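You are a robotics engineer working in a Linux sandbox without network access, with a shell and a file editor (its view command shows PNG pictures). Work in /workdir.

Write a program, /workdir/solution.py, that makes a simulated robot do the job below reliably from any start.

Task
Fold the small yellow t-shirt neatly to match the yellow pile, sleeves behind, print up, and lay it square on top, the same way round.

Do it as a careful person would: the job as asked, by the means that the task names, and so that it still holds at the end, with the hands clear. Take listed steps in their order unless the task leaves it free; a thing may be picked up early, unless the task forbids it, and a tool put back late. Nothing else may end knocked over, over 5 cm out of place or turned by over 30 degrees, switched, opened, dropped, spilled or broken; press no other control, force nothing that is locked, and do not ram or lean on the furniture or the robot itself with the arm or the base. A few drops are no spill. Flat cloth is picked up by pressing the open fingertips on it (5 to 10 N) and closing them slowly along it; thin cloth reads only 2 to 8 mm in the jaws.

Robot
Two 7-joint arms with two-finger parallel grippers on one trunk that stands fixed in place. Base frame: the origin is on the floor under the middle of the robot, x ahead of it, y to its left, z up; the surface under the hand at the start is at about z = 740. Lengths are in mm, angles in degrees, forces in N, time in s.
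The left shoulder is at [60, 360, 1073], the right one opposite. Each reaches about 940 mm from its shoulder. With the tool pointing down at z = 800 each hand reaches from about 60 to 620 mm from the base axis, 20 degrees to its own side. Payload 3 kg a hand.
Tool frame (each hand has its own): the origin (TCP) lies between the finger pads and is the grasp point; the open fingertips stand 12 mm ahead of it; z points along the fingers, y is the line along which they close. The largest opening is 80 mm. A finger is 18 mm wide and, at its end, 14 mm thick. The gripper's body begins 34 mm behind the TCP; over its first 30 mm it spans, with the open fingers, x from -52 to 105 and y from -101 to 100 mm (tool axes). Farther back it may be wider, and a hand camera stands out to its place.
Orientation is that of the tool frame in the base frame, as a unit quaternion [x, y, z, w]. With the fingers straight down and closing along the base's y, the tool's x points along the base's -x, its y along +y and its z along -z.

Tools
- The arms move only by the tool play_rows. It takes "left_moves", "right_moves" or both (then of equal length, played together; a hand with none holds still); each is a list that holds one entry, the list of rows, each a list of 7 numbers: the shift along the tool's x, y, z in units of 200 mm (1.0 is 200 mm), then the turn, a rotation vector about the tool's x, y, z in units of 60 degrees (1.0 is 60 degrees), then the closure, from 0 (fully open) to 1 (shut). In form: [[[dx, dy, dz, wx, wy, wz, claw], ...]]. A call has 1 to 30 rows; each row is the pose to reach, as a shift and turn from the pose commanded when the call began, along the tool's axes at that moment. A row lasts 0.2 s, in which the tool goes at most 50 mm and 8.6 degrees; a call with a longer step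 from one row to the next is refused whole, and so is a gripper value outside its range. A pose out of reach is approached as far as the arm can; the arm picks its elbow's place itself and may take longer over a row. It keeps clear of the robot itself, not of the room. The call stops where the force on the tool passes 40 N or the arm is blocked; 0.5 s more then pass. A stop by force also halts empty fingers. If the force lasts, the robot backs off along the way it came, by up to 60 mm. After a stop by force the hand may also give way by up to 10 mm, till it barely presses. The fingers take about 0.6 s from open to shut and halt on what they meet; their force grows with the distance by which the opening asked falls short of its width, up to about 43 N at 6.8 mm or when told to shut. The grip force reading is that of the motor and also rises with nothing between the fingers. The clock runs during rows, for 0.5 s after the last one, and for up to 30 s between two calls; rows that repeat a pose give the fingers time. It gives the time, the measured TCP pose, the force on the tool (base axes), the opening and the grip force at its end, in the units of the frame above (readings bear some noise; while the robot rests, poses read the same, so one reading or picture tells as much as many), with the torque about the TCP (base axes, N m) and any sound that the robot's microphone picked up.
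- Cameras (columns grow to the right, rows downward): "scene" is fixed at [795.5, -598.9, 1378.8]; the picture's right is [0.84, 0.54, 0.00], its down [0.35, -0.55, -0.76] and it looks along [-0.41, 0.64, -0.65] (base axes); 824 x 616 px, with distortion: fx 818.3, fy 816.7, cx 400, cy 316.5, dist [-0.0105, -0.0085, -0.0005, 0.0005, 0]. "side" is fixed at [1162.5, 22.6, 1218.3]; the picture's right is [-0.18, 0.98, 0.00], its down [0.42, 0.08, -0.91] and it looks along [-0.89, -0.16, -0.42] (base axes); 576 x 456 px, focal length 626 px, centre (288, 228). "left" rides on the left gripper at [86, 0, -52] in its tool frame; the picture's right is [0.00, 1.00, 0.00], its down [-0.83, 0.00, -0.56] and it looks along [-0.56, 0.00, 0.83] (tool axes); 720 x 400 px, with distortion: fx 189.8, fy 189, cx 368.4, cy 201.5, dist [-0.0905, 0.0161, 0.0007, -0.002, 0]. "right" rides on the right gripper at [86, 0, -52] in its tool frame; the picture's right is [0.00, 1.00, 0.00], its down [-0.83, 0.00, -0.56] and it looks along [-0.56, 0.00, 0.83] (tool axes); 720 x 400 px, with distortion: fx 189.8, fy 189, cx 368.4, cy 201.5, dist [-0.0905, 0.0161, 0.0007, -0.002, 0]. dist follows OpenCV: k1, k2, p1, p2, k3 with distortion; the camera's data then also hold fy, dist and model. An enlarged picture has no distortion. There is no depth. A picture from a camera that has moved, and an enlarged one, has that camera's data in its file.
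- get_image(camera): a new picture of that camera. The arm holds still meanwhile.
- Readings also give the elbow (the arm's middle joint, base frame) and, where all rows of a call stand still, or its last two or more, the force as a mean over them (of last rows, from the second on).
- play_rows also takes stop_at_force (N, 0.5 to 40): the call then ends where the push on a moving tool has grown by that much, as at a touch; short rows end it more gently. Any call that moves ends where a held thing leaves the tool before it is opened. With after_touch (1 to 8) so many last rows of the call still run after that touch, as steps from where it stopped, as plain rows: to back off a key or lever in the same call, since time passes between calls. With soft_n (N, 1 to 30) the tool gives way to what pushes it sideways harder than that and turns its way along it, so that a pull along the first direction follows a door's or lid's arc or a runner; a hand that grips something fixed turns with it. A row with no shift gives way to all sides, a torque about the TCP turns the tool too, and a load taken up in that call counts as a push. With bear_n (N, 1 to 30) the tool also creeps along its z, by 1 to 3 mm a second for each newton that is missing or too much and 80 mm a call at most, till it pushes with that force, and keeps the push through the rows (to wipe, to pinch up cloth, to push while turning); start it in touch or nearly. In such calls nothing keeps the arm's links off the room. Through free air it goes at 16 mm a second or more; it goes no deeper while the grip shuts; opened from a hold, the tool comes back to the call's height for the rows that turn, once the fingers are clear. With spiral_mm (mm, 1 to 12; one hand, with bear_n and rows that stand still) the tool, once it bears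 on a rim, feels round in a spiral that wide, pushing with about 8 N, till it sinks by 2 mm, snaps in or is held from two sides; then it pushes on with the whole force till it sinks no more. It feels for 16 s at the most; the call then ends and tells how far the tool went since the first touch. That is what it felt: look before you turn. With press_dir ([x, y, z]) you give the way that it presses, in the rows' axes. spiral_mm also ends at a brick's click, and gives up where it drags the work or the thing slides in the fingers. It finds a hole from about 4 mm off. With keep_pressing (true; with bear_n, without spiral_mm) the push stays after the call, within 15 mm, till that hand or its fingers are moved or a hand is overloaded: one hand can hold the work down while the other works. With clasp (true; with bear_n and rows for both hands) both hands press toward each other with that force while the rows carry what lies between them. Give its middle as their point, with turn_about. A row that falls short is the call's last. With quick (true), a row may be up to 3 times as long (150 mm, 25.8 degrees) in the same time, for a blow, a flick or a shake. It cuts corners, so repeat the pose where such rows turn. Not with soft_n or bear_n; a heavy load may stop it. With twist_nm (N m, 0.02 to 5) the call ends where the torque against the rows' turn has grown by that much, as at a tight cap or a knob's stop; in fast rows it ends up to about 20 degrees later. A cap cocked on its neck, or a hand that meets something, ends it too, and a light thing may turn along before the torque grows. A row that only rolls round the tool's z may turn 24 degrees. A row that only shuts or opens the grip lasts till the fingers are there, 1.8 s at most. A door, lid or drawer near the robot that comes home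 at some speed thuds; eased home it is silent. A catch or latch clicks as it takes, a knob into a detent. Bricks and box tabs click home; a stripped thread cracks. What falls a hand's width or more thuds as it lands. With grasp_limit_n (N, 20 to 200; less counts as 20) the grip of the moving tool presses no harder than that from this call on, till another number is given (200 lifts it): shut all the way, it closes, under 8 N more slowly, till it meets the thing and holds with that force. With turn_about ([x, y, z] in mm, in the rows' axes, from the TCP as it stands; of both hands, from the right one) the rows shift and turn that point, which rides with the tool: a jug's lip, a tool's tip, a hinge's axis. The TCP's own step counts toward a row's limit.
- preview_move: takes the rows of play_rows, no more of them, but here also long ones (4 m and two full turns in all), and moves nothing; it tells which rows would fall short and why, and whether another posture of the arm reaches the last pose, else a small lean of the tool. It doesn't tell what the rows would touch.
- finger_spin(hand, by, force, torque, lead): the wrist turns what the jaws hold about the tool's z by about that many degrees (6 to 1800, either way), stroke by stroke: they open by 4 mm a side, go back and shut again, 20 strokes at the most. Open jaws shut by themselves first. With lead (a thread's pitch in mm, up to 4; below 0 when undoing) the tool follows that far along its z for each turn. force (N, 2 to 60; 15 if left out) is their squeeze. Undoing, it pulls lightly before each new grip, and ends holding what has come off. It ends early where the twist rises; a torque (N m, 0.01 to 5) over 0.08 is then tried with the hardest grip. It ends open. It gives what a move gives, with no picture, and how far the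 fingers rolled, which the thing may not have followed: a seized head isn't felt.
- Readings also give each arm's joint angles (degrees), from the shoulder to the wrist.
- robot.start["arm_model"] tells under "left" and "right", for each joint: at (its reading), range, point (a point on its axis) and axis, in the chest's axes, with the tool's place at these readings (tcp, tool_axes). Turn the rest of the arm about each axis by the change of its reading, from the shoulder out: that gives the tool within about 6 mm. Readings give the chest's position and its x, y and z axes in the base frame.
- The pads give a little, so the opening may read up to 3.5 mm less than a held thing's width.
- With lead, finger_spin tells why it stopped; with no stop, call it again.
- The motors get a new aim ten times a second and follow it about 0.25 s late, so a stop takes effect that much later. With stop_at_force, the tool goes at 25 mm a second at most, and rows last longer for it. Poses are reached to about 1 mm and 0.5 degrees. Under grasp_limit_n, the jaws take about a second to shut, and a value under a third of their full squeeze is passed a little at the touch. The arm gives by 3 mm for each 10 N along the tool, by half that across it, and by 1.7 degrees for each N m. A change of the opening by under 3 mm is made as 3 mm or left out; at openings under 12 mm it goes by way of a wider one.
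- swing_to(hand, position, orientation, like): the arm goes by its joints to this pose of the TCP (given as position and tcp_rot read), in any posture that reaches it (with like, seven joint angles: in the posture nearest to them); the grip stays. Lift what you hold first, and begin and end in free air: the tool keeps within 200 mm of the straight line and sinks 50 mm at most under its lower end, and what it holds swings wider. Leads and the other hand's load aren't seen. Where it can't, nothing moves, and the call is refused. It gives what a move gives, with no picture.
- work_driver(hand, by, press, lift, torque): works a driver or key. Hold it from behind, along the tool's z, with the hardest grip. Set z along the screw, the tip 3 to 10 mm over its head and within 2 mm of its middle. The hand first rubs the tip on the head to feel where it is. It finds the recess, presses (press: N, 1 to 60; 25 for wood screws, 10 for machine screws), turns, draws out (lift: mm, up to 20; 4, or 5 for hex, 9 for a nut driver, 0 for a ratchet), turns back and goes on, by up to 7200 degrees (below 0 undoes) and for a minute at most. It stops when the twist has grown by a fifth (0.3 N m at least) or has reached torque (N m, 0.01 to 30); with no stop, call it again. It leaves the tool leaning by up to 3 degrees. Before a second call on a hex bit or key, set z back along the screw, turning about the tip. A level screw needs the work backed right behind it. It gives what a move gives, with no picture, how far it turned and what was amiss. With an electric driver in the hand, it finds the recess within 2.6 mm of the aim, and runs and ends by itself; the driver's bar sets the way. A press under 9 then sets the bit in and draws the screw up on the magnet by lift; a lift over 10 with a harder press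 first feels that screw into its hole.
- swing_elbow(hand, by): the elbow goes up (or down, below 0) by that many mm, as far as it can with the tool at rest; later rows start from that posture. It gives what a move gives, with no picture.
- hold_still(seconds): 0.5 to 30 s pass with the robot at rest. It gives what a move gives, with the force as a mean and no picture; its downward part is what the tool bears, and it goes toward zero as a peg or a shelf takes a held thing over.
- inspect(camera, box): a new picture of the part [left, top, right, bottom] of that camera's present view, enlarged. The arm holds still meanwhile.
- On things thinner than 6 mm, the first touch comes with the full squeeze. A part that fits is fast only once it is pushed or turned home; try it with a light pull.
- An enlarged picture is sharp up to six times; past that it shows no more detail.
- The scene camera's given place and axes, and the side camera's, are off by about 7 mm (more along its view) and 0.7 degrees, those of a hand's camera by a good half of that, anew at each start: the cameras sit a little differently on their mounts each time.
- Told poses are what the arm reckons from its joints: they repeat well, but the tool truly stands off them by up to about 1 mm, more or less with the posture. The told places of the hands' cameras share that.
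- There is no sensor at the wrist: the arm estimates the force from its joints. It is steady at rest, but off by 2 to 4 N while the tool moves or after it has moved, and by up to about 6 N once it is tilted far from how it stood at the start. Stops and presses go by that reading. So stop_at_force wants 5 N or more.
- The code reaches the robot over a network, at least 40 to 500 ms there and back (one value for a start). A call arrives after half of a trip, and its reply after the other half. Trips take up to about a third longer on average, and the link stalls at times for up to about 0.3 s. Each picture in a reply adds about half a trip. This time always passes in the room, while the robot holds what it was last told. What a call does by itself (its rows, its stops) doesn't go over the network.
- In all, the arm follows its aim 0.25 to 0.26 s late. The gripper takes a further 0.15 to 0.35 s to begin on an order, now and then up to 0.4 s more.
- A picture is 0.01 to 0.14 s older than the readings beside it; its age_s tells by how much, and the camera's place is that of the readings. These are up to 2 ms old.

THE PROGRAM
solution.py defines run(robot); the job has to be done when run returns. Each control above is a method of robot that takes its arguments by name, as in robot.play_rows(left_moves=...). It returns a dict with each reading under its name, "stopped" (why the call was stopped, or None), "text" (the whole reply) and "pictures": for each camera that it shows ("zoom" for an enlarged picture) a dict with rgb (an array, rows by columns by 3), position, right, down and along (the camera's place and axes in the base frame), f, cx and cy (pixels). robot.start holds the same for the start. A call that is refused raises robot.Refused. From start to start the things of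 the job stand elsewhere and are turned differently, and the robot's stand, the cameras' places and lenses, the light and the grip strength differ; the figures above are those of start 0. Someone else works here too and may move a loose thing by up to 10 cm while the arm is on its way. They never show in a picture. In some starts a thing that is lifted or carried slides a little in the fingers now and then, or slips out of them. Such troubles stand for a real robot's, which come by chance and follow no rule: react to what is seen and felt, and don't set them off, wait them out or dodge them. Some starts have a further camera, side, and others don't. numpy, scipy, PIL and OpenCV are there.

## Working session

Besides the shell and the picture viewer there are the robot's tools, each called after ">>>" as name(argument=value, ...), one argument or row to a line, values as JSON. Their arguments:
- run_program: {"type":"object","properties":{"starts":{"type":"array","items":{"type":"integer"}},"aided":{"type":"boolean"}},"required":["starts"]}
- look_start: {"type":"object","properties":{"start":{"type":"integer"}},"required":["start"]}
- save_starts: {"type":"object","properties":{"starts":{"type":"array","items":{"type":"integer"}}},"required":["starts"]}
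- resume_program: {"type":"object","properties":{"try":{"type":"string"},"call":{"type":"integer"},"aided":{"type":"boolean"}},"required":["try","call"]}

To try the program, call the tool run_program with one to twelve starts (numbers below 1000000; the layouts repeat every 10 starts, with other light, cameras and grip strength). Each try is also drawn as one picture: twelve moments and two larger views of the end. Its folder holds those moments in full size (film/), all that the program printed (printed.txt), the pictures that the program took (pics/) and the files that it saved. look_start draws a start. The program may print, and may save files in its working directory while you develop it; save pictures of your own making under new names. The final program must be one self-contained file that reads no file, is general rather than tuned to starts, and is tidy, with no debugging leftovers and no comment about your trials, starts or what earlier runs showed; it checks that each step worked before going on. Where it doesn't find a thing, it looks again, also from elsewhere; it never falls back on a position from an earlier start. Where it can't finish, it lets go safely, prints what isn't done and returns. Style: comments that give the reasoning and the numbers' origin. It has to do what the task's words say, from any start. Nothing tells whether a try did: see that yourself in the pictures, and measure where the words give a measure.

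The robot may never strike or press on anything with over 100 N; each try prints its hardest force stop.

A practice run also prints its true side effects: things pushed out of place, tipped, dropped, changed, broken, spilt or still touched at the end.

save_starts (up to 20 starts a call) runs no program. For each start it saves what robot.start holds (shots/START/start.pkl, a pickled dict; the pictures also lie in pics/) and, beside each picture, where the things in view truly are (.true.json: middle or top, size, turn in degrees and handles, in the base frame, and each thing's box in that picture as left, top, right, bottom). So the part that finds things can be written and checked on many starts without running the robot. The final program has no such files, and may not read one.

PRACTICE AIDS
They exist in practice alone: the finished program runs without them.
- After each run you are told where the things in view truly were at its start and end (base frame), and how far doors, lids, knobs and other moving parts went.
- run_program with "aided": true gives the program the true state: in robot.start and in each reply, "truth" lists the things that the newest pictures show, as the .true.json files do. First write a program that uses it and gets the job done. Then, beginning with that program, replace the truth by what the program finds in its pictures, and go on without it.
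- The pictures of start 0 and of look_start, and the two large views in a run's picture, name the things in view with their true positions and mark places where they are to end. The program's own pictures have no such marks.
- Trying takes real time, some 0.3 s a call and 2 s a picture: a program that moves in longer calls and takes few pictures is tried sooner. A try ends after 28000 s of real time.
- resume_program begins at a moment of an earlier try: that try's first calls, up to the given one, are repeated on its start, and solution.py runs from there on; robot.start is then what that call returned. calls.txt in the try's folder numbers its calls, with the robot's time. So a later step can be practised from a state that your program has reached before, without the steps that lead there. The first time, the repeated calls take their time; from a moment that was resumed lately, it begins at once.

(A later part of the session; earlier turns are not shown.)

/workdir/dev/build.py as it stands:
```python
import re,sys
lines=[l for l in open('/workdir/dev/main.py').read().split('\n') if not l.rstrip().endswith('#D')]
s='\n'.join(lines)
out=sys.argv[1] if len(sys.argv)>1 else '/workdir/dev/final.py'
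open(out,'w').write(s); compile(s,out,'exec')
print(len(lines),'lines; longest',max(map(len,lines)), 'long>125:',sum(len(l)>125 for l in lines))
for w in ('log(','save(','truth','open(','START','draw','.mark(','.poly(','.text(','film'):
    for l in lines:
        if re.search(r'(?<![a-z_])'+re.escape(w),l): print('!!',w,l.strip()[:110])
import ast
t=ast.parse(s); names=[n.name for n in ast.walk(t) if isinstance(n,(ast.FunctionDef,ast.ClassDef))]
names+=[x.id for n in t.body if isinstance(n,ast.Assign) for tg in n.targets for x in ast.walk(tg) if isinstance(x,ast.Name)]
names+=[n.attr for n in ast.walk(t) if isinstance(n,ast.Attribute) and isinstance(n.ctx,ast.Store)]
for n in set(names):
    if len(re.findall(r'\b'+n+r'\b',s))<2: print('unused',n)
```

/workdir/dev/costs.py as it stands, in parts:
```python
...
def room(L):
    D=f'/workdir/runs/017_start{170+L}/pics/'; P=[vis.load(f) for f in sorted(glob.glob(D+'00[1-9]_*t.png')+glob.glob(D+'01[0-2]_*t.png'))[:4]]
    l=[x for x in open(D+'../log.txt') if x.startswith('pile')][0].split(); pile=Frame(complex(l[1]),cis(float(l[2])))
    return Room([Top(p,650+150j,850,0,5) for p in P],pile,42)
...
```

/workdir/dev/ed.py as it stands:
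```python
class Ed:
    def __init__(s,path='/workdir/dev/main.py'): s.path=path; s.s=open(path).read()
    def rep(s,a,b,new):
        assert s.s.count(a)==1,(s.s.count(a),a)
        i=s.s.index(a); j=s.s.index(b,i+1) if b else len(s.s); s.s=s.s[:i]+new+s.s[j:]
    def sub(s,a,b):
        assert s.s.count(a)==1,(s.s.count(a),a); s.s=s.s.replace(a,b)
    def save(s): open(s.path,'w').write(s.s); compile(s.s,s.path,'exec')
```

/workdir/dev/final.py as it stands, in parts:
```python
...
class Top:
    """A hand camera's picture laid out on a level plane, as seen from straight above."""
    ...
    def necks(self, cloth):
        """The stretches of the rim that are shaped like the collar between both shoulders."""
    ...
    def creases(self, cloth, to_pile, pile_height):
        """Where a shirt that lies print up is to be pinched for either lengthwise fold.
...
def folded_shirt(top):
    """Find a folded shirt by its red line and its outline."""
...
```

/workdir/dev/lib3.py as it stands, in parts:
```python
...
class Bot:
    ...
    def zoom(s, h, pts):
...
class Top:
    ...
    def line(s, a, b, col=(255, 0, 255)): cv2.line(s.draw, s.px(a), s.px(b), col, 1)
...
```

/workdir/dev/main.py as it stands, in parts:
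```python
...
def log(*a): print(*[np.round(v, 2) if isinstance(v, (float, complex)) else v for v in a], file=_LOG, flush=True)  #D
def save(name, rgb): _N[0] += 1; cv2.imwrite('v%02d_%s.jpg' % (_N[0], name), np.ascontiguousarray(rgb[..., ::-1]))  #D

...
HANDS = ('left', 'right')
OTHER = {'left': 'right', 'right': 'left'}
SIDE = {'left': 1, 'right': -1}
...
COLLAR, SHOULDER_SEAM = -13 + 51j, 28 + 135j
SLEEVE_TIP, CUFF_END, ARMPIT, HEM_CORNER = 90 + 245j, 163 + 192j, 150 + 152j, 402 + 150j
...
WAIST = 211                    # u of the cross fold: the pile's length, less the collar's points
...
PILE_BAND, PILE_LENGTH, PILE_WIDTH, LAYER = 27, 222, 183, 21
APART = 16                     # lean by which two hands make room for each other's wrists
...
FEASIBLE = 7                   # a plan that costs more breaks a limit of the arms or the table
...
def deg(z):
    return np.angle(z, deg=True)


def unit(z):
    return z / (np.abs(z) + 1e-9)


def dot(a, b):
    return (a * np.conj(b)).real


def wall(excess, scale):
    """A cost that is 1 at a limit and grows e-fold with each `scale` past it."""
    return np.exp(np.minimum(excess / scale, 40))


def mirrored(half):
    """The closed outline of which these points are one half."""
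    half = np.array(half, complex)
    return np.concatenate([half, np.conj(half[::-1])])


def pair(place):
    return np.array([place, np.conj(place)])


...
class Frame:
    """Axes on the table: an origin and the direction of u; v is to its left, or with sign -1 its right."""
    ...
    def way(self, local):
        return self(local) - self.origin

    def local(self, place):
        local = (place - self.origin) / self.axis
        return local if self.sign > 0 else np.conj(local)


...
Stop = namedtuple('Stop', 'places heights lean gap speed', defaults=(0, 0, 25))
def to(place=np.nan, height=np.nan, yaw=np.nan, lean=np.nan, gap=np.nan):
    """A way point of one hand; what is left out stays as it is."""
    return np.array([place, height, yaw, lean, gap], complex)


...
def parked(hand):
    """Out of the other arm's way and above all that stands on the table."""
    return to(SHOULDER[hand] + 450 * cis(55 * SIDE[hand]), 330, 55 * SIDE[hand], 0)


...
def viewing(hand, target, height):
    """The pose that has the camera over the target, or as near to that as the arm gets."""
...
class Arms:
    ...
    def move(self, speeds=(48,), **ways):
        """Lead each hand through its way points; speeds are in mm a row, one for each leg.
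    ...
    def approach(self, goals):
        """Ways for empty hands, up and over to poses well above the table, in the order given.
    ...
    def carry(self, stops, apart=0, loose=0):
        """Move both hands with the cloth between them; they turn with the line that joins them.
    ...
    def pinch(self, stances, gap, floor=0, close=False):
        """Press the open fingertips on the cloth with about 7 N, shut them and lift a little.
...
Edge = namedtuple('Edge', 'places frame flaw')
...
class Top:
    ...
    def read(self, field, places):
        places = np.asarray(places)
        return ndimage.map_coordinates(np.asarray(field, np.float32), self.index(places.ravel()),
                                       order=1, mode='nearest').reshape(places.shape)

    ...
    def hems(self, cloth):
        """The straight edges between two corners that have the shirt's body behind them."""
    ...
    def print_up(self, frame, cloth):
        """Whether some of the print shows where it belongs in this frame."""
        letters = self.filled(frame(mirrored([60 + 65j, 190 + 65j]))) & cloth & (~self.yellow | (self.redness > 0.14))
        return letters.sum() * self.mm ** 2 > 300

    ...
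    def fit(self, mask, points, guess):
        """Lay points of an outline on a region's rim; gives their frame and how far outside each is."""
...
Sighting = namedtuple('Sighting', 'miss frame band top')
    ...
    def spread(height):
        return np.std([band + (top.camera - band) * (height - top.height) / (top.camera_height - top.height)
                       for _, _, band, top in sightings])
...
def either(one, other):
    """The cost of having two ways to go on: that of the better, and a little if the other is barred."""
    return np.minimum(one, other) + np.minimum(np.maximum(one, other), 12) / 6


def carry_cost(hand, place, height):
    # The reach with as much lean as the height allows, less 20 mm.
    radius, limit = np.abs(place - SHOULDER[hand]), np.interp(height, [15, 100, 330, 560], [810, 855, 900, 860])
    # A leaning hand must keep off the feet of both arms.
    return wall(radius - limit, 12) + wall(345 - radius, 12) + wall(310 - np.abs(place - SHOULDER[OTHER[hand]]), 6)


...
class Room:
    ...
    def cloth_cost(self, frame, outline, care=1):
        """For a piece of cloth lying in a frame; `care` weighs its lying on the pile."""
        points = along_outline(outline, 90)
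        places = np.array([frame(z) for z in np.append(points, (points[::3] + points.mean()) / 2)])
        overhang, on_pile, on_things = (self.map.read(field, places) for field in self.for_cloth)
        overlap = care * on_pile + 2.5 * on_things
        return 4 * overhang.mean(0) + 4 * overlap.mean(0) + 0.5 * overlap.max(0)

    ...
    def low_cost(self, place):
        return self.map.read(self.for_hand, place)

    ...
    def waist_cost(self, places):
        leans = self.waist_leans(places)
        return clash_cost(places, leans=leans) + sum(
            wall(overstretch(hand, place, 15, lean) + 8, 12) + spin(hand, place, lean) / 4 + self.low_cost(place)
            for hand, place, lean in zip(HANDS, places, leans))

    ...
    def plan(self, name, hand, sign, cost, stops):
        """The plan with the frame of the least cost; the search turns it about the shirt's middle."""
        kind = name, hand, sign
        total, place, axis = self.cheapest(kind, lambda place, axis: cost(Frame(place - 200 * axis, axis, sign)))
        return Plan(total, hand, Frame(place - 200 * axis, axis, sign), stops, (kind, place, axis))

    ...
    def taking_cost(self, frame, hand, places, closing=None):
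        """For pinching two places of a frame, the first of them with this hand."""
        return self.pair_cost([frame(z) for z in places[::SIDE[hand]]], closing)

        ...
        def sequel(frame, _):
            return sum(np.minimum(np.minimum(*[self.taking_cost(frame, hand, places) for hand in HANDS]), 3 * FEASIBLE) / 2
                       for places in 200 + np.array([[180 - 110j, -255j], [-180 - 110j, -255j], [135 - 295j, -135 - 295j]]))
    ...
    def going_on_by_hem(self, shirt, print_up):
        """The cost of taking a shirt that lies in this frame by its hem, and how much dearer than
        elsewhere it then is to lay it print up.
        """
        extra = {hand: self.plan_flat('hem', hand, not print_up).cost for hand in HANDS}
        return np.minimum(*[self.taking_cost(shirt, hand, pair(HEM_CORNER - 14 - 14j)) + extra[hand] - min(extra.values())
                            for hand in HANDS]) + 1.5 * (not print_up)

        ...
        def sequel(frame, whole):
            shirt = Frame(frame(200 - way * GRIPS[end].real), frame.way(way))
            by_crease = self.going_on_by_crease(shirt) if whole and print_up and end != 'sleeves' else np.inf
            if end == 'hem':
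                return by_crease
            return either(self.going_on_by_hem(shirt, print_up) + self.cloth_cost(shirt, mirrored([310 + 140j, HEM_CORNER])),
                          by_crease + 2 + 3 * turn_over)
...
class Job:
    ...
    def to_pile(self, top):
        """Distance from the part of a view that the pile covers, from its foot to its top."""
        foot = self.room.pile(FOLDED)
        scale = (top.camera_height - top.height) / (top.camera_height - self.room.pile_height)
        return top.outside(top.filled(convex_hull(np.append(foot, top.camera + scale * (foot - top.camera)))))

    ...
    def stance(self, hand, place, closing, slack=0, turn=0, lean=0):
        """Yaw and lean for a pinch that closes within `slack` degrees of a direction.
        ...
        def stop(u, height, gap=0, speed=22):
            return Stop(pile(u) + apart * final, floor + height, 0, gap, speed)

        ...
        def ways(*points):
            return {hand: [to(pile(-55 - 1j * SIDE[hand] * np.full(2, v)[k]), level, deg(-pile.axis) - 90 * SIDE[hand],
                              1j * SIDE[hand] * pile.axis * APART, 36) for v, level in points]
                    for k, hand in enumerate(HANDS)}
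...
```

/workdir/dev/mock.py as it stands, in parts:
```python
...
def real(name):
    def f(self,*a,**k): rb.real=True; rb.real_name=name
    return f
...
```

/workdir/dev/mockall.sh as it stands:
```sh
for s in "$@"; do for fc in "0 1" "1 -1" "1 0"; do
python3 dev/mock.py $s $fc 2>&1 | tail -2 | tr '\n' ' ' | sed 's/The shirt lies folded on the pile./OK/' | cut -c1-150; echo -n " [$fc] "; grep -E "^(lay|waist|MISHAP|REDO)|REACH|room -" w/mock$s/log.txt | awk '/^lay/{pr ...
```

```bash
cd /workdir; cp dev/final.py /tmp/final_before.py; which black yapf autopep8 pyflakes pylint 2>/dev/null; awk 'length>120 && !/#D/{print FNR": "$0}' dev/main.py
```

```text
208:              (wrist + 36j * out + 0.3 * forearm, level + 0.3 * rise, 70), (wrist + 0.6 * forearm, level + 0.6 * rise, 80)]
639:         return self.places[contour[:, 0, 1], contour[:, 0, 0]], np.sort(cv2.convexHull(contour, returnPoints=False)[:, 0])
662:         corners = rim[[k for k in np.flatnonzero((bend > 50) & (bend == ndimage.maximum_filter1d(bend, 2 * reach, mode='wrap')))
668:                 frame, misses = self.fit(cloth, model[model.real > 280], Frame(np.mean(ends) - HEM_CORNER.real * axis, axis))
670:                 found.append(Edge(np.array(sorted(ends, key=lambda end: -frame.local(end).imag)), frame, np.abs(misses).mean()))
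685:         neck, hem = (points.real < 22) & (points.imag > -60), (points.real > 400) & (points.imag > 0) & (points.imag < 120)
760:             found.append(Sighting(np.abs(misses).mean() + 0.2 * abs(frame(PILE_BAND) - band.origin), frame, band.origin, top))
812:     return [stop._replace(gap=44), Stop(beyond, stop.heights + 4, stop.lean, 44), Stop(beyond, np.full(2, 150), 0, 44, 48)]
910:         for offset, rise in [(z, 0) for z in (42j, -42j)] + [(z, 47) for z in (100j, -100j, 30 + 90j, 30 - 90j, 52, -105)]:
934:             leans.append(inward * np.interp(self.map.read(self.to_pile, place - 105 * inward), [15, 45], [upright, APART]))
979:         total = carry_cost(hand, end - 535 * way, 520) + carry_cost(hand, end - 270 * way, 270) + carry_cost(hand, end, 90)
980:         total += np.minimum(self.low_cost(end - 30 * way), 2) + self.cloth_cost(Frame(end, -way), mirrored([80 + 50j, 490 + 50j]))
1049:             return sum(np.minimum(np.minimum(*[self.taking_cost(frame, hand, places) for hand in HANDS]), 3 * FEASIBLE) / 2
1050:                        for places in 200 + np.array([[180 - 110j, -255j], [-180 - 110j, -255j], [135 - 295j, -135 - 295j]]))
1062:         return np.minimum(*[self.taking_cost(shirt, hand, pair(HEM_CORNER - 14 - 14j)) + extra[hand] - min(extra.values())
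1070:             ends = sum(self.cloth_cost(side, np.array(end)) for end in ([COLLAR, SHOULDER_SEAM], [402 + 40j, HEM_CORNER]))
1085:             return either(self.going_on_by_hem(shirt, print_up) + self.cloth_cost(shirt, mirrored([310 + 140j, HEM_CORNER])),
1139:         self.arms.move(**self.arms.approach({OTHER[hand]: parked(OTHER[hand]), hand: viewing(hand, target, camera_height)}))
1209:             cloth = top.cloth(without=(self.to_pile(top) < 25) | (self.room.map.read(self.room.to_edge, top.places) < -100))
1237:         self.arms.pinch({h: self.stance(h, place, closing, slack, deg(1j / (left - right)), -8 * SIDE[h] * unit(left - right))
1252:             least = np.interp(min(*to_pile + 25, *to_pile[ends]), [35, 50], [room.pile_height + (60 if np.isinf(span) else 30), 0])
1256:             way.append(stop._replace(places=line[ends][order], heights=heights[order], lean=(share * frame.way(stop.lean))[order]))
1259:         over = held.mean() + 0.3 * (self.shirt - held.mean()) + spread * unit(3 * unit((held[0] - held[1]) / spread[0]) + 1)
1294:         merit = np.abs(spots - spots.mean()) / 25 - sum(6 / (1 + wall(np.abs(spots - z) - 110, 20)) for z in self.let_go_at)
1322:                                    other: [to(), viewing(other, target - 100 * way, 480), viewing(other, target - 50 * way, 480)]})
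1367:             dot(hem.frame.axis, self.hemward) > 0.4 or any(abs(hem.frame.origin - neck.frame.origin) < 50 for neck in necks))]
1377:             if self.laid_by == 'ends' and neck.frame.local(spots).real.max() < 352 and self.to_pile(top)[cloth].min() > 10:
1392:             faces = [True] if top.print_up(edge.frame, cloth) else self.unseen_print[end != 'hem' and self.laid_by == 'ends':]
1399:                         merit = cost + plan.cost + turn_over / 2 + edge.flaw / 10 + (end == self.laid_by) + 2 * (end != 'hem')
1400:                         options += [(merit, end, hand, places, edge, plan, print_up != turn_over)] * (plan.cost < 4 * FEASIBLE)
1407:         self.shirt, self.laid_by, self.hemward = plan.frame(200 - 170j), end, plan.frame.way(1j if end == 'hem' else -1j)
1446:         us = us[(self.room.map.read(self.room.to_edge, planned(us[:, None] + [76j, -76j])).min(1) > 15) | (abs(us - WAIST) < 80)]
1460:         flaws = (np.abs(errors[:3].mean(0)).max() / 13, np.abs(excess[:4] - 2).max() / 15, excess.max() / 24, abs(slant) / 9,
1461:                  (length - HEM_CORNER.real) / 40, np.interp(self.room.waist_cost(waist) / FEASIBLE, [0, 1.5, 6], [0, 1, 1.4]))
1504:         arms.carry([Stop(held, 110, speed=35), Stop(turned, floor + 255, speed=35), stop(-125, 262, speed=35)], APART + 6, loose=2)
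1507:         arms.carry([stop(-132, 241), stop(-112, 209), stop(0, 103), stop(86, 38), stop(86, 32), stop(86, 32, 45)], APART + 6)
1522:         arms.move((25, 8, 14, 40), **ways((outside, height), (PILE_WIDTH / 2 + 5, height), (outside, height), (outside, 150)))
1541:         flaws = (np.abs(ends - np.array([-1, 1]) * PILE_LENGTH / 2).max() / 20, np.abs(np.abs(sides) - PILE_WIDTH / 2).max() / 20,
1543:                  np.abs(sides - np.median(rims, axis=0)).max() / 14, abs(middle.imag) / 18, abs(collar.imag) / 22, abs(slant) / 9)
```

```bash
cd /workdir; cp dev/main.py dev/main_v12a.py; cat > /tmp/e.py <<'E'
from ed import Ed
e=Ed()
S=e.sub
S('''             (wrist + 36j * out + 0.3 * forearm, level + 0.3 * rise, 70), (wrist + 0.6 * forearm, level + 0.6 * rise, 80)]''',
'''             (wrist + 36j * out + 0.3 * forearm, level + 0.3 * rise, 70),
             (wrist + 0.6 * forearm, level + 0.6 * rise, 80)]''')
S('''        return self.places[contour[:, 0, 1], contour[:, 0, 0]], np.sort(cv2.convexHull(contour, returnPoints=False)[:, 0])''',
'''        hull = cv2.convexHull(contour, returnPoints=False)[:, 0]
        return self.places[contour[:, 0, 1], contour[:, 0, 0]], np.sort(hull)''')
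S('''        corners = rim[[k for k in np.flatnonzero((bend > 50) & (bend == ndimage.maximum_filter1d(bend, 2 * reach, mode='wrap')))
                       if np.abs(rim[hull] - rim[k]).min() < 10]]''',
'''        peaks = np.flatnonzero((bend > 50) & (bend == ndimage.maximum_filter1d(bend, 2 * reach, mode='wrap')))
        corners = rim[[k for k in peaks if np.abs(rim[hull] - rim[k]).min() < 10]]''')
S('''                frame, misses = self.fit(cloth, model[model.real > 280], Frame(np.mean(ends) - HEM_CORNER.real * axis, axis))''',
'''                guess = Frame(np.mean(ends) - HEM_CORNER.real * axis, axis)
                frame, misses = self.fit(cloth, model[model.real > 280], guess)''')
S('''                found.append(Edge(np.array(sorted(ends, key=lambda end: -frame.local(end).imag)), frame, np.abs(misses).mean()))''',
'''                places = np.array(sorted(ends, key=lambda end: -frame.local(end).imag))
                found.append(Edge(places, frame, np.abs(misses).mean()))''')
S('''        neck, hem = (points.real < 22) & (points.imag > -60), (points.real > 400) & (points.imag > 0) & (points.imag < 120)''',
'''        neck = (points.real < 22) & (points.imag > -60)
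        hem = (points.real > 400) & (points.imag > 0) & (points.imag < 120)''')
S('''            found.append(Sighting(np.abs(misses).mean() + 0.2 * abs(frame(PILE_BAND) - band.origin), frame, band.origin, top))''',
'''            miss = np.abs(misses).mean() + 0.2 * abs(frame(PILE_BAND) - band.origin)
            found.append(Sighting(miss, frame, band.origin, top))''')
S('''    return [stop._replace(gap=44), Stop(beyond, stop.heights + 4, stop.lean, 44), Stop(beyond, np.full(2, 150), 0, 44, 48)]''',
'''    return [stop._replace(gap=44), Stop(beyond, stop.heights + 4, stop.lean, 44),
            Stop(beyond, np.full(2, 150), 0, 44, 48)]''')
S('''        for offset, rise in [(z, 0) for z in (42j, -42j)] + [(z, 47) for z in (100j, -100j, 30 + 90j, 30 - 90j, 52, -105)]:''',
'''        fingers, body = (42j, -42j), (100j, -100j, 30 + 90j, 30 - 90j, 52, -105)
        for offset, rise in [(z, 0) for z in fingers] + [(z, 47) for z in body]:''')
S('''            leans.append(inward * np.interp(self.map.read(self.to_pile, place - 105 * inward), [15, 45], [upright, APART]))''',
'''            to_pile = self.map.read(self.to_pile, place - 105 * inward)
            leans.append(inward * np.interp(to_pile, [15, 45], [upright, APART]))''')
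S('''        total = carry_cost(hand, end - 535 * way, 520) + carry_cost(hand, end - 270 * way, 270) + carry_cost(hand, end, 90)
        total += np.minimum(self.low_cost(end - 30 * way), 2) + self.cloth_cost(Frame(end, -way), mirrored([80 + 50j, 490 + 50j]))''',
'''        total = sum(carry_cost(hand, end - behind * way, height) for behind, height in ((535, 520), (270, 270), (0, 90)))
        total += np.minimum(self.low_cost(end - 30 * way), 2)
        total += self.cloth_cost(Frame(end, -way), mirrored([80 + 50j, 490 + 50j]))''')
S('''        def sequel(frame, _):
            return sum(np.minimum(np.minimum(*[self.taking_cost(frame, hand, places) for hand in HANDS]), 3 * FEASIBLE) / 2
                       for places in 200 + np.array([[180 - 110j, -255j], [-180 - 110j, -255j], [135 - 295j, -135 - 295j]]))''',
'''        def sequel(frame, _):
            pairs = 200 + np.array([[180 - 110j, -255j], [-180 - 110j, -255j], [135 - 295j, -135 - 295j]])
            costs = [np.minimum(*[self.taking_cost(frame, hand, places) for hand in HANDS]) for places in pairs]
            return sum(np.minimum(cost, 3 * FEASIBLE) / 2 for cost in costs)''')
S('''        return np.minimum(*[self.taking_cost(shirt, hand, pair(HEM_CORNER - 14 - 14j)) + extra[hand] - min(extra.values())
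                            for hand in HANDS]) + 1.5 * (not print_up)''',
'''        costs = [self.taking_cost(shirt, hand, pair(HEM_CORNER - 14 - 14j)) + extra[hand] for hand in HANDS]
        return np.minimum(*costs) - min(extra.values()) + 1.5 * (not print_up)''')
S('''            ends = sum(self.cloth_cost(side, np.array(end)) for end in ([COLLAR, SHOULDER_SEAM], [402 + 40j, HEM_CORNER]))''',
'''            ends = sum(self.cloth_cost(side, end) for end in np.array([[COLLAR, SHOULDER_SEAM], [402 + 40j, HEM_CORNER]]))''')
S('''            return either(self.going_on_by_hem(shirt, print_up) + self.cloth_cost(shirt, mirrored([310 + 140j, HEM_CORNER])),
                          by_crease + 2 + 3 * turn_over)''',
'''            by_hem = self.going_on_by_hem(shirt, print_up) + self.cloth_cost(shirt, mirrored([310 + 140j, HEM_CORNER]))
            return either(by_hem, by_crease + 2 + 3 * turn_over)''')
S('''        self.arms.move(**self.arms.approach({OTHER[hand]: parked(OTHER[hand]), hand: viewing(hand, target, camera_height)}))''',
'''        goals = {OTHER[hand]: parked(OTHER[hand]), hand: viewing(hand, target, camera_height)}
        self.arms.move(**self.arms.approach(goals))''')
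S('''            cloth = top.cloth(without=(self.to_pile(top) < 25) | (self.room.map.read(self.room.to_edge, top.places) < -100))''',
'''            off_table = self.room.map.read(self.room.to_edge, top.places) < -100
            cloth = top.cloth(without=(self.to_pile(top) < 25) | off_table)''')
S('''        self.arms.pinch({h: self.stance(h, place, closing, slack, deg(1j / (left - right)), -8 * SIDE[h] * unit(left - right))
''','''        leftward = unit(left - right)
        self.arms.pinch({h: self.stance(h, place, closing, slack, deg(1j / leftward), -8 * SIDE[h] * leftward)
''')
S('''            least = np.interp(min(*to_pile + 25, *to_pile[ends]), [35, 50], [room.pile_height + (60 if np.isinf(span) else 30), 0])
            heights = np.maximum(stop.heights, least)''',
'''            above = room.pile_height + (60 if np.isinf(span) else 30)
            heights = np.maximum(stop.heights, np.interp(min(*to_pile + 25, *to_pile[ends]), [35, 50], [above, 0]))''')
S('''            way.append(stop._replace(places=line[ends][order], heights=heights[order], lean=(share * frame.way(stop.lean))[order]))''',
'''            leans = share * frame.way(stop.lean)
            way.append(stop._replace(places=line[ends][order], heights=heights[order], lean=leans[order]))''')
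S('''        over = held.mean() + 0.3 * (self.shirt - held.mean()) + spread * unit(3 * unit((held[0] - held[1]) / spread[0]) + 1)''',
'''        # The hands rise toward the shirt's middle, and begin their turn as they do.
        turn = unit(3 * unit((held[0] - held[1]) / spread[0]) + 1)
        over = held.mean() + 0.3 * (self.shirt - held.mean()) + spread * turn''')
S('''        merit = np.abs(spots - spots.mean()) / 25 - sum(6 / (1 + wall(np.abs(spots - z) - 110, 20)) for z in self.let_go_at)''',
'''        tried = sum(6 / (1 + wall(np.abs(spots - z) - 110, 20)) for z in self.let_go_at)
        merit = np.abs(spots - spots.mean()) / 25 - tried''')
S('''        arms.move((48, 48, 44), **{hand: [to(start, 525, yaw), to(end - 70 * way, 90), to(end)],
                                   other: [to(), viewing(other, target - 100 * way, 480), viewing(other, target - 50 * way, 480)]})''',
'''        watching = [viewing(other, target - behind * way, 480) for behind in (100, 50)]
        arms.move((48, 48, 44), **{hand: [to(start, 525, yaw), to(end - 70 * way, 90), to(end)],
                                   other: [to(), *watching]})''')
S('''        hems = [hem for hem in top.hems(cloth) if hem.flaw < 8.5 and (
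            dot(hem.frame.axis, self.hemward) > 0.4 or any(abs(hem.frame.origin - neck.frame.origin) < 50 for neck in necks))]''',
'''        hems = [hem for hem in top.hems(cloth) if hem.flaw < 8.5 and (
            dot(hem.frame.axis, self.hemward) > 0.4
            or any(abs(hem.frame.origin - neck.frame.origin) < 50 for neck in necks))]''')
S('''            if self.laid_by == 'ends' and neck.frame.local(spots).real.max() < 352 and self.to_pile(top)[cloth].min() > 10:''',
'''            short = neck.frame.local(spots).real.max() < 352 and self.to_pile(top)[cloth].min() > 10
            if short and self.laid_by == 'ends':''')
S('''            faces = [True] if top.print_up(edge.frame, cloth) else self.unseen_print[end != 'hem' and self.laid_by == 'ends':]
''','''            faces = [True] if top.print_up(edge.frame, cloth) else self.unseen_print
            if end != 'hem' and len(faces) > 1:
                # Where the neck lies open, a print that doesn't show is underneath.
                faces = [False]
''')
S('''                        merit = cost + plan.cost + turn_over / 2 + edge.flaw / 10 + (end == self.laid_by) + 2 * (end != 'hem')
                        options += [(merit, end, hand, places, edge, plan, print_up != turn_over)] * (plan.cost < 4 * FEASIBLE)''',
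'''                        detours = turn_over / 2 + edge.flaw / 10 + (end == self.laid_by) + 2 * (end != 'hem')
                        if plan.cost < 4 * FEASIBLE:
                            options.append((cost + plan.cost + detours, end, places, edge, hand, plan,
                                            print_up != turn_over))''')
S('''        _, end, hand, places, edge, plan, print_up = min(''','''        _, end, places, edge, hand, plan, print_up = min(''')
S('''        self.shirt, self.laid_by, self.hemward = plan.frame(200 - 170j), end, plan.frame.way(1j if end == 'hem' else -1j)''',
'''        self.shirt, self.laid_by = plan.frame(200 - 170j), end
        self.hemward = plan.frame.way(1j if end == 'hem' else -1j)''')
S('''                options += [(cost + plan.cost + 8 * crease.flaw, crease, plan)] * (plan.cost < 3.5 * FEASIBLE)''',
'''                if plan.cost < 3.5 * FEASIBLE:
                    options.append((cost + plan.cost + 8 * crease.flaw, crease, plan))''')
S('''        us = us[(self.room.map.read(self.room.to_edge, planned(us[:, None] + [76j, -76j])).min(1) > 15) | (abs(us - WAIST) < 80)]''',
'''        on_table = self.room.map.read(self.room.to_edge, planned(us[:, None] + [76j, -76j])).min(1) > 15
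        us = us[on_table | (abs(us - WAIST) < 80)]''')
S('''        # The collar half shows on the pile, so that its flaws count more.
        flaws = (np.abs(errors[:3].mean(0)).max() / 13, np.abs(excess[:4] - 2).max() / 15, excess.max() / 24, abs(slant) / 9,
                 (length - HEM_CORNER.real) / 40, np.interp(self.room.waist_cost(waist) / FEASIBLE, [0, 1.5, 6], [0, 1, 1.4]))''',
'''        # Flaws are 1 at their limits.  The collar half shows on the pile, so that its limits are closer.
        flaws = (np.abs(errors[:3].mean(0)).max() / 13, np.abs(excess[:4] - 2).max() / 15, excess.max() / 24,
                 abs(slant) / 9, (length - HEM_CORNER.real) / 40,
                 np.interp(self.room.waist_cost(waist) / FEASIBLE, [0, 1.5, 6], [0, 1, 1.4]))''')
S('''        arms.carry([Stop(held, 110, speed=35), Stop(turned, floor + 255, speed=35), stop(-125, 262, speed=35)], APART + 6, loose=2)''',
'''        arms.carry([Stop(held, 110, speed=35), Stop(turned, floor + 255, speed=35), stop(-125, 262, speed=35)],
                   APART + 6, loose=2)''')
S('''        arms.carry([stop(-132, 241), stop(-112, 209), stop(0, 103), stop(86, 38), stop(86, 32), stop(86, 32, 45)], APART + 6)''',
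'''        arms.carry([stop(-132, 241), stop(-112, 209), stop(0, 103), stop(86, 38), stop(86, 32), stop(86, 32, 45)],
                   APART + 6)''')
S('''        arms.move((25, 8, 14, 40), **ways((outside, height), (PILE_WIDTH / 2 + 5, height), (outside, height), (outside, 150)))''',
'''        arms.move((25, 8, 14, 40),
                  **ways((outside, height), (PILE_WIDTH / 2 + 5, height), (outside, height), (outside, 150)))''')
S('''        flaws = (np.abs(ends - np.array([-1, 1]) * PILE_LENGTH / 2).max() / 20, np.abs(np.abs(sides) - PILE_WIDTH / 2).max() / 20,
                 abs(np.ptp(ends) - PILE_LENGTH) / 18, abs(np.ptp(sides) - PILE_WIDTH) / 20,
                 np.abs(sides - np.median(rims, axis=0)).max() / 14, abs(middle.imag) / 18, abs(collar.imag) / 22, abs(slant) / 9)''',
'''        # The task allows 25 for the edges and the size, and 15 for what sticks out; the camera's error comes off that.
        flaws = (np.abs(ends - np.array([-1, 1]) * PILE_LENGTH / 2).max() / 20,
                 np.abs(np.abs(sides) - PILE_WIDTH / 2).max() / 20,
                 abs(np.ptp(ends) - PILE_LENGTH) / 18, abs(np.ptp(sides) - PILE_WIDTH) / 20,
                 np.abs(sides - np.median(rims, axis=0)).max() / 14,
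                 abs(middle.imag) / 18, abs(collar.imag) / 22, abs(slant) / 9)''')
S('''        except Mishap as mishap:
            print('Starting over:', mishap)''','''        except (Mishap, robot.Refused) as mishap:
            print('Starting over:', mishap)''')
e.save()
E
PYTHONPATH=/workdir/dev python3 /tmp/e.py; grep -n "unseen_print" dev/main.py; python3 dev/build.py; awk 'length>120{print FNR": "$0}' dev/final.py
```

```text
1135:        self.unseen_print = [False]
1373:        self.unseen_print = [True, False]
1413:            faces = [True] if top.print_up(edge.frame, cloth) else self.unseen_print
1435:        self.unseen_print = [print_up and (end == 'sleeves' or plan.stops[-1].places[0].imag < 0)]
1460:        self.shirt, self.laid_by, self.hemward, self.setbacks, self.unseen_print = self.strip(200), None, 0, 0, [False]
1622 lines; longest 122 long>125: 0
!! log( ratio = np.log((top.rgb + 5) / (colour + 5))
!! draw On the way out the free side is drawn straight, and that fixes where it lies.  On the way back
!! draw # The hand travels 100 farther than it sinks, which draws out a tail that has landed in a bunch.
unused run
unused __call__
957:         total = sum(carry_cost(hand, end - behind * way, height) for behind, height in ((535, 520), (270, 270), (0, 90)))
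1048:             ends = sum(self.cloth_cost(side, end) for end in np.array([[COLLAR, SHOULDER_SEAM], [402 + 40j, HEM_CORNER]]))
```

```bash
cd /workdir; cat > /tmp/e.py <<'E'
from ed import Ed
e=Ed()
S=e.sub
S('''        total = sum(carry_cost(hand, end - behind * way, height) for behind, height in ((535, 520), (270, 270), (0, 90)))''',
'''        total = sum(carry_cost(hand, end - back * way, height) for back, height in ((535, 520), (270, 270), (0, 90)))''')
S('''            ends = sum(self.cloth_cost(side, end) for end in np.array([[COLLAR, SHOULDER_SEAM], [402 + 40j, HEM_CORNER]]))''',
'''            ends = sum(self.cloth_cost(side, np.array(end))
                       for end in ([COLLAR, SHOULDER_SEAM], [402 + 40j, HEM_CORNER]))''')
e.save()
E
PYTHONPATH=/workdir/dev python3 /tmp/e.py; python3 dev/build.py >/dev/null; awk 'length>120{print FNR": "$0}' dev/final.py; cat dev/mock.py | head -70; (time bash dev/mockall.sh 48 47) 2>&1 | tail -16 | cut -c1-260
```

```text
"""Kinematic dry run: real survey pictures, drawn shirts."""
import sys, os, time; sys.path.insert(0,'/workdir/dev')
S=int(sys.argv[1]); FACE=int(sys.argv[2]); CASE=int(sys.argv[3])
os.makedirs(f'/workdir/w/mock{S}',exist_ok=True); os.chdir(f'/workdir/w/mock{S}'); os.system('rm -f *.jpg')
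import numpy as np, cv2, pickle, vis
import main as M
from main import cis, deg, unit
from scipy.spatial.transform import Rotation as Rot
D=f'/workdir/runs/014_start{110+S%10}/pics/'; import glob; SV=sorted(f for f in glob.glob(D+'00[1-9]_*t.png'))[:4]; K=[0]
class Robot:
    class Refused(Exception): pass
    def __init__(s):
        s.start=pickle.load(open(f'/workdir/shots/{S%10}/start.pkl','rb')); s.r={k:v for k,v in s.start.items() if k!='pictures'}; s.start=dict(s.r)
        s.polys=[]; s.real=True; s.tr=[]
    def play_rows(s,quick=False,**kw):
        r=dict(s.r); P={}
        for k,(rows,) in kw.items():
            h=k[:-6]; R=Rot.from_quat(r[h+'_tcp_rot']); p=np.array(r[h+'_position']); rows=np.array(rows); assert len(rows)<=30
            a=np.vstack([np.zeros(7),rows]); assert np.linalg.norm(np.diff(a[:,:3],axis=0),axis=1).max()*200<=50.01*(3 if quick else 1),(h,np.linalg.norm(np.diff(a[:,:3],axis=0),axis=1)*200)
            W=Rot.from_rotvec(a[:,3:6]*60,degrees=True); assert np.degrees((W[:-1].inv()*W[1:]).magnitude()).max()<8.6
            P[h]=(p+R.apply(rows[:,:3]*200),(R*W[1:]).as_matrix()[:,:,2])
            r[h+'_position']=list(P[h][0][-1]); r[h+'_tcp_rot']=list((R*W[-1]).as_quat()); r[h+'_width']=max(5,80*(1-rows[-1,6])); r[h+'_wrist_force']=[0,0,7]
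        for h in M.HANDS:
            if h not in P: P[h]=(np.tile(r[h+'_position'],(len(rows),1)),np.tile(Rot.from_quat(r[h+'_tcp_rot']).as_matrix()[:,2],(len(rows),1)))
        Z={}
        for h,(p,z) in P.items():
            lean=unit(z[:,0]+1j*z[:,1])*np.degrees(np.arccos(np.clip(-z[:,2],-1,1))); o=M.overstretch(h,p[:,0]+1j*p[:,1],p[:,2]-740,lean)
            if o.max()>10: M.log('   !!REACH',h,o.max(),p[o.argmax()])
            f=p-207*z; Z[h]=f[:,0]+1j*f[:,1]
        for h in M.HANDS: w=P[h][0][-1]-207*P[h][1][-1]; e=(complex(*w[:2])+M.SHOULDER[h])/2; r[h+'_elbow']=[e.real,e.imag,1380]
        r['t']+=.2*len(rows)+.7; s.r=r; return r
    def swing_elbow(s,hand,by): return s.r
    def swing_to(s,hand,position,orientation,like):
        r=dict(s.r); r[hand+'_position']=position; r[hand+'_tcp_rot']=orientation; r['t']+=3.5; s.r=r; return r
    def get_image(s,camera): K[0]+=1; return dict(pictures={camera:vis.load(SV[(K[0]-1)%4])})
    def inspect(s,camera,box):
        if s.real: return dict(pictures=dict(zoom=vis.load(D+s.real_name)))
        R=Rot.from_quat(s.r[camera+'_tcp_rot']).as_matrix(); A=R@M.CAMERA_AXES.T
        p=dict(position=np.array(s.r[camera+'_position'])+R@M.CAMERA_AT,right=A[:,0],down=A[:,1],along=A[:,2],f=300,cx=500,cy=400)
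        im=np.full((800,1000,3),(125,138,142),np.uint8)
        for k_,(P,col) in enumerate(s.polys+PILE): cv2.fillPoly(im,[vis.project(p,np.column_stack([P.real,P.imag,np.full(len(P),744 if k_<len(s.polys) else 772)])).round().astype(np.int32)],col)
        p['rgb']=im; return dict(pictures=dict(zoom=p))
rb=Robot(); Y=(200,175,50); RED=(220,90,50); BANDP=M.mirrored([108+50j,136+50j]); DRAW=[]
def wrap(cls,name,pre=None,post=None):
    f=getattr(cls,name)
    def g(self,*a,**k):
        if pre: pre(self,*a,**k)
        t=time.time(); r=f(self,*a,**k)
        if post: post(self,r,*a,**k)
        if time.time()-t>.4 and cls is M.Room: M.log('   cpu',name,time.time()-t)
        return r
    setattr(cls,name,g)
def real(name):
    def f(self,*a,**k): rb.real=True; rb.real_name=name
    return f
PILE=[]
def fake(self,*a,**k):
    rb.real=False
    if self.room: PILE[:]=[(self.room.pile(M.FOLDED),Y)]
import glob; ZN,ZH=[os.path.basename(f) for f in sorted(glob.glob(D+'*zoom.png'))[:2]]; wrap(M.Job,'find_pile',real(ZN),fake); wrap(M.Job,'take_heap',real(ZH),fake)
n=[0]
def trail(self,r,hand,start):
    end,way=r; n[0]+=1; L=240 if n[0]<2 else 435; rb.polys=[(end-way*np.array([0,L/2+70j,L,L/2-70j]),Y)]; DRAW.append((rb.polys[0][0],(255,255,255)))
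wrap(M.Room,'plan_trail',None,trail)
st={}
def follow(self,plan,*more): st['plan']=plan
wrap(M.Job,'follow',follow)
def diag(self,r,length):
    st.pop('face',0); F=st['plan'].frame; a,b=M.SLEEVE_TIP,np.conj(M.HEM_CORNER); z=(M.along_outline(M.FLAT,5)-(a+b)/2)/unit(b-a)*.95
    # the collar half is at negative imag; CASE mirrors along the line
OK 48 cpu 19.8 robot 180 
 [0 1] ends 1.52 l -1 v-340.0 s0.0; neck 3.4 l -1 v-315.0 s-30.0; hem 4.38 l 1 v-415.0 s0.0; drape 2.32 r 1 v-257.0 s-196.0; waist cost 0.96; 
OK 48 cpu 42.0 robot 246 
 [1 -1] ends 1.52 l -1 v-340.0 s0.0; neck 10.02 l 1 v-375.0 s0.0; hem 11.13 r 1 v-415.0 s0.0; hem 4.36 r -1 v-415.0 s0.0; hem 10.94 l -1 v-415.0 s0.0; drape 2.32 r 1 v-257.0 s-196.0; waist cost 0.96; 
OK 48 cpu 14.1 robot 155 
 [1 0] ends 1.52 l -1 v-340.0 s0.0; hem 4.38 l 1 v-415.0 s0.0; drape 2.32 r 1 v-257.0 s-196.0; waist cost 0.96; 
OK 47 cpu 26.3 robot 186 
 [0 1] ends 1.3 l 1 v-340.0 s0.0; neck 3.63 r -1 v-375.0 s0.0; hem 2.61 r 1 v-415.0 s0.0; drape 1.78 l -1 v-257.0 s-196.0; waist cost 1.11; 
OK 47 cpu 29.4 robot 189 
 [1 -1] ends 1.3 l 1 v-340.0 s0.0; neck 3.13 l 1 v-375.0 s0.0; hem 2.61 r 1 v-415.0 s0.0; drape 1.78 l -1 v-257.0 s-196.0; waist cost 1.11; 
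OK 47 cpu 30.4 robot 187 
 [1 0] ends 1.3 l 1 v-340.0 s0.0; hem 0.55 r -1 v-415.0 s0.0; hem 2.61 l -1 v-415.0 s0.0; drape 1.78 l -1 v-257.0 s-196.0; waist cost 1.11; 

real	2m51.429s
user	2m35.117s
sys	0m3.473s
```

```bash
cd /workdir; cat > /tmp/chk.py <<'E'
import symtable,builtins,sys,glob,importlib.util,numpy as np,os
src=open('/workdir/dev/final.py').read(); top=symtable.symtable(src,'f','exec')
G={s.get_name() for s in top.get_symbols() if s.is_assigned() or s.is_imported() or s.is_namespace()}|set(dir(builtins))
def walk(t):
    for s in t.get_symbols():
        if s.is_global() and s.is_referenced() and s.get_name() not in G: print('UNDEFINED',t.get_name(),s.get_name())
        if t.get_type()=='function' and s.is_local() and s.is_assigned() and not s.is_referenced() and s.get_name()!='_' and not any(s.get_name() in [x.get_name() for x in c.get_symbols()] for c in t.get_children()): print('unused local',t.get_name(),s.get_name())
    for c in t.get_children(): walk(c)
walk(top)
sys.path.insert(0,'/workdir/dev'); import vis
def load(p,n):
    sp=importlib.util.spec_from_file_location(n,p); m=importlib.util.module_from_spec(sp); sp.loader.exec_module(m); return m
A,B=load('/tmp/final_before.py','a'),load('/workdir/dev/final.py','b')
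n=0
for f in sorted(glob.glob('/workdir/runs/023_start302/pics/*zoom.png'))[::2]:
    p=vis.load(f); out=[]
    for M in (A,B):
        c=complex(*(p['position']+p['along']*(740-p['position'][2])/p['along'][2])[:2]); t=M.Top(p,c,380); cl=t.cloth()
        if cl is None: out.append(None); continue
        out.append(([(np.round(e.places,3).tolist(),round(e.flaw,4)) for e in t.hems(cl)+t.necks(cl)+t.creases(cl,np.full(cl.shape,300.),42)],round(float(M.folded_shirt(t).miss),4)))
    print(os.path.basename(f),out[0]==out[1],out[0] and len(out[0][0]),end='; ')
E
python3 /tmp/chk.py; echo; diff <(sed -n '/def take_corner/,/def take_tip/p;/def perfect_strip/,/def stack/p;/def pat/,/def square_up/p' dev/final.py) /dev/null | sed 's/^< //'
```

```text
unused local steps start
unused local steps goal
unused local steps progress
unused local steps share
unused local would_meet step
unused local swing refusal
unused local pinch level
unused local hems hull
unused local plan_lay cost
unused local sequel places
unused local cost off
unused local cost turn
unused local survey target
unused local pinch_pair leftward
unused local grips_at spots
unused local take_corner merit
unused local ends_shown bands
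unused local ways k
unused local go_on lenience
009_zoom.png True 4; 018_zoom.png True 3; 039_zoom.png True 8; 059_zoom.png True 6; 079_zoom.png True 9; 101_zoom.png True 11; 118_zoom.png True 10; 
1,71d0
    def take_corner(self, top, cloth):
        """Take a corner that sticks out and can be pinched; not one that was just held to no avail."""
        spots = top.places[cloth][::5]
        tried = sum(6 / (1 + wall(np.abs(spots - z) - 110, 20)) for z in self.let_go_at)
        merit = np.abs(spots - spots.mean()) / 25 - tried
        costs = {hand: self.room.pinch_cost(hand, spots) + self.room.handicap(hand) - merit for hand in HANDS}
        hand = min(HANDS, key=lambda h: costs[h].min())
        end, inward = tip(spots, -costs[hand])
        self.take_tip(hand, end, inward)

    def take_tip(self, hand, end, inward):
    def perfect_strip(self):
        """While the strip is faulty or can't be taken where it lies, keep a good crease and
        make the other anew.  Gives the places at which to take it.
        """
        frame, sides, waist, flaw = self.measure_strip()
        for lenience in (1, 1.15):
            if flaw < lenience and self.setbacks < 2:
                break
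            distances = np.abs(sides.imag)
            for side in np.abs(distances - HELD_EDGE).mean(0).argsort():
                turned = Frame(frame.origin, frame.axis, frame.sign * (1 if side else -1))
                errors = np.interp(CREASES.real, sides.real[:, 0], distances[:, side]) - HELD_EDGE
                # Half of this crease's error goes into the width, and half into the print's being off
                # the middle.  Held by a fold that is there already, a strip comes out 9 wider.
                crease = Edge(turned(CREASES + 1j * errors), turned, 0)
                if np.abs(errors).max() < 12 and self.drape([crease], WIDTHS + errors / 2 - 9):
                    frame, sides, waist, flaw = self.measure_strip()
                    break
        if flaw > 1.35 or self.setbacks > 1:
            raise Lost("the sides don't fold evenly")
        return waist

    def stack(self, held):
    def pat(self, sides):
        """Push the shoulders, which spread while they hang, in from both sides until they are flush."""
        arms, pile = self.arms, self.room.pile
        # The fingertips stand 14 below the TCP and 13 farther in; they pass just above the pile.
        height, outside = self.room.pile_height + 15, np.maximum(np.abs(sides) + 28, 125)

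        def ways(*points):
            return {hand: [to(pile(-55 - 1j * SIDE[hand] * np.full(2, v)[k]), level, deg(-pile.axis) - 90 * SIDE[hand],
                              1j * SIDE[hand] * pile.axis * APART, 36) for v, level in points]
                    for k, hand in enumerate(HANDS)}
        arms.move(**arms.close_in({hand: way[0] for hand, way in ways((outside, 150)).items()}))
        arms.move((25, 8, 14, 40),
                  **ways((outside, height), (PILE_WIDTH / 2 + 5, height), (outside, height), (outside, 150)))


    def check_stack(self):
        """How far the shirt on the pile is from neat (1 is as much as may pass), and where its sides are."""
        pile = self.room.pile
        top = self.look(pile.origin, 190, 420, self.room.pile_height + 15)
        cloth = top.cloth()
        if cloth is None or not top.bands(cloth):
            return np.inf, None
        local, band = pile.local(top.places[cloth]), top.bands(cloth)[0]
        ends, sides = np.percentile(local.real, [0.1, 99.9]), np.percentile(local.imag, [0.1, 99.9])
        rims = np.array([edges(local, u) for u in np.arange(-70, 71, 20)])
        # The collar is in line with the print's middle.
        slant, middle = deg((band.axis / pile.axis) ** 2) / 2, pile.local(band.origin) - 1j * sides.mean()
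        collar = middle - BAND * cis(slant)
        # The task allows 25 for the edges and the size, and 15 for what sticks out; the camera's error comes off that.
        flaws = (np.abs(ends - np.array([-1, 1]) * PILE_LENGTH / 2).max() / 20,
                 np.abs(np.abs(sides) - PILE_WIDTH / 2).max() / 20,
                 abs(np.ptp(ends) - PILE_LENGTH) / 18, abs(np.ptp(sides) - PILE_WIDTH) / 20,
                 np.abs(sides - np.median(rims, axis=0)).max() / 14,
                 abs(middle.imag) / 18, abs(collar.imag) / 22, abs(slant) / 9)
        return max(flaws), sides

    def square_up(self):
```

```bash
cd /workdir; cat > /tmp/e.py <<'E'
from ed import Ed
e=Ed()
S=e.sub
S('''        except self.robot.Refused as refusal:
            log('  SWING REFUSED', refusal)  #D
''','''        except self.robot.Refused:
            log('  SWING REFUSED')  #D
''')
S('''(outside, 150)))

    def film(self):  #D''','''(outside, 150)))
    def film(self):  #D''')
e.save()
E
PYTHONPATH=/workdir/dev python3 /tmp/e.py; cp dev/main.py dev/main_v12.py; python3 dev/build.py /workdir/solution.py | head -1; python3 - <<'E'
import re,ast
s=open('/workdir/solution.py').read(); ast.parse(s)
print(len(s.split('\n')), [s[:m.start()].count('\n') for m in re.finditer(r'\n\n\n(?=[ \n])',s)], re.findall(r'#D|open\(|imwrite|truth|SystemExit|import os',s))
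E
sed -n 1,64p solution.py; tail -48 solution.py
```

```text
1622 lines; longest 120 long>125: 0
1622 [] []
"""Fold the yellow t-shirt like those on the yellow pile and lay it on top of them.

1. Open it out.  What hangs lowest from any grip is a corner, so a few regrasps end with
   two opposite corners in the hands.  Laid down by these, the shirt shows its shoulders or
   its hem.  Hung by the shoulders and then by the hem, it comes to lie flat, print up.
2. Fold the sides.  Pinched at both ends of one lengthwise fold and draped to and fro, it
   becomes a strip with the print up and both sleeves behind.
3. Fold it in half.  Picked up across its middle and trailed onto the pile, the hem half
   ends under the collar half.
Each step ends with a look, and what is seen decides the next one.

Places on the table are complex numbers x + iy, directions are complex numbers of length 1,
and heights count from the table top.  Lengths are in mm, angles in degrees.
"""
from collections import namedtuple
from contextlib import suppress
from functools import lru_cache, partial
from itertools import product

import cv2
import numpy as np
from scipy import ndimage
from scipy.optimize import least_squares
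from scipy.spatial.transform import Rotation

# The robot, from its description.
HANDS = ('left', 'right')
OTHER = {'left': 'right', 'right': 'left'}
SIDE = {'left': 1, 'right': -1}
SHOULDER = {'left': 60 + 360j, 'right': 60 - 360j}
TABLE = 740.0
SHOULDER_HEIGHT = 1073.0 - TABLE
CAMERA_AT = np.array([86.0, 0.0, -52.0])
CAMERA_AXES = np.array([[0, 1, 0], [-0.826, 0, -0.563], [-0.563, 0, 0.826]])
# Distance from shoulder to wrist within which the elbow keeps off the ends of its range.
STRETCH = (225, 707)
# Turn of the hand against the arm's direction that the last joint allows, less 15 degrees.
YAW_RANGE = {'left': (-194, 104), 'right': (-104, 194)}

# The shirt's measures as u + iv: u runs from the back of the neck to the hem, v across.
COLLAR, SHOULDER_SEAM = -13 + 51j, 28 + 135j
SLEEVE_TIP, CUFF_END, ARMPIT, HEM_CORNER = 90 + 245j, 163 + 192j, 150 + 152j, 402 + 150j
BAND = 122                     # u of the middle of the print's red line
# Where a lengthwise fold is pinched, by the neck and by the hem; its edge comes to lie 4 farther out.
CREASES = np.array([50 + 78j, 382 + 76j])
# The strip's free edge and its held one, from the print's middle.  On its way to the pile it spreads by
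# about 30, more on the free side, whose flap falls open if it is too narrow.
FREE_EDGE, HELD_EDGE = 71, 82
# The strip's width at both ends of the crease; the hem spreads most.
WIDTHS = FREE_EDGE + HELD_EDGE - np.array([0, 4])
# Where the cloth leaves fingers that hold an end: 20 in from its rim, and what the pinch takes up.
GRIPS = {'neck': 57 + 116j, 'sleeves': 100 + 190j, 'hem': HEM_CORNER - 30 - 16j}
WAIST = 211                    # u of the cross fold: the pile's length, less the collar's points
# A folded shirt of the pile, about its middle: its red line, its size and its thickness.
PILE_BAND, PILE_LENGTH, PILE_WIDTH, LAYER = 27, 222, 183, 21

APART = 16                     # lean by which two hands make room for each other's wrists
DRIFT = 20                     # once the pile has been nudged this far, it is given a wider berth
FEASIBLE = 7                   # a plan that costs more breaks a limit of the arms or the table
TIME_LIMIT = 2200              # s; no new attempt is begun after this


class Mishap(Exception):
    """A step didn't work out; the job goes on from a fresh look."""
                self.strip = None
                self.lay_by_ends(self.take_ends())
            elif not self.strip:
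                self.go_on()
            else:
                waist = self.perfect_strip()
                self.update_pile()
                self.stack(waist)
        return False

    def let_go(self):
        """Put the shirt down near where it last lay, and take the hands away."""
        arms = self.arms
        for hand in sorted(arms.holding, key=lambda h: -abs(self.shirt - SHOULDER[h])):
            with suppress(Mishap):
                if len(arms.holding) == 1 and arms.height(hand) > 120:
                    arms.move(**arms.approach({OTHER[hand]: parked(OTHER[hand])}))
                    arms.move(**{hand: [to(self.room.free_place(hand, self.shirt)), to(height=110)]})
            with suppress(Mishap):
                arms.release(hand)
        arms.retreat()

    def recover(self, again, lost=False):
        """After a mishap a hand that still holds the shirt goes on with it, unless that has just failed."""
        self.arms.take_stock()
        self.setbacks += 1
        if lost or self.setbacks > 3 or self.arms.holding:
            self.strip, self.stacked = None, False
        if self.room:
            self.room.avoid_last_plan()
        if again:
            self.let_go()
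            self.arms.take_stock()


def run(robot):
    job, done, failed_at = Job(robot), False, -np.inf
    for number in range(30):
        try:
            done = job.attempt(number)
        except (Mishap, robot.Refused) as mishap:
            print('Starting over:', mishap)
            job.recover(job.arms.reading['t'] < failed_at + 20, isinstance(mishap, Lost))
            failed_at = job.arms.reading['t']
        if done or job.arms.reading['t'] > TIME_LIMIT:
            break
    job.recover(True)
    print('The shirt lies folded on the pile.' if done else 'Not done: the shirt is not folded and on the pile.')
```

```bash
cd /workdir; sed -e "s/^import main as M/sys.path.insert(0,'\/workdir'); import solution as M; M.log=lambda *a: None; M.save=lambda *a: None/" -e "s/^from main import/from solution import/" dev/mock.py > /tmp/mockf.py; python3 /tmp/mockf.py 45 0 1 2>&1 | tail -4; rm -rf /workdir/__pycache__
```

```text
  File "/tmp/mockf.py", line 93, in <module>
    for P,c in DRAW: m.poly(P,c)
                     ^^^^^^
AttributeError: 'Top' object has no attribute 'poly'
```

```bash
cd /workdir; python3 /tmp/mockf.py 45 0 1 2>/dev/null | tail -3; rm -rf /workdir/__pycache__; cp solution.py dev/solution_final1.py
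```

```text
The shirt lies folded on the pile.
45 cpu 34.5 robot 174
```

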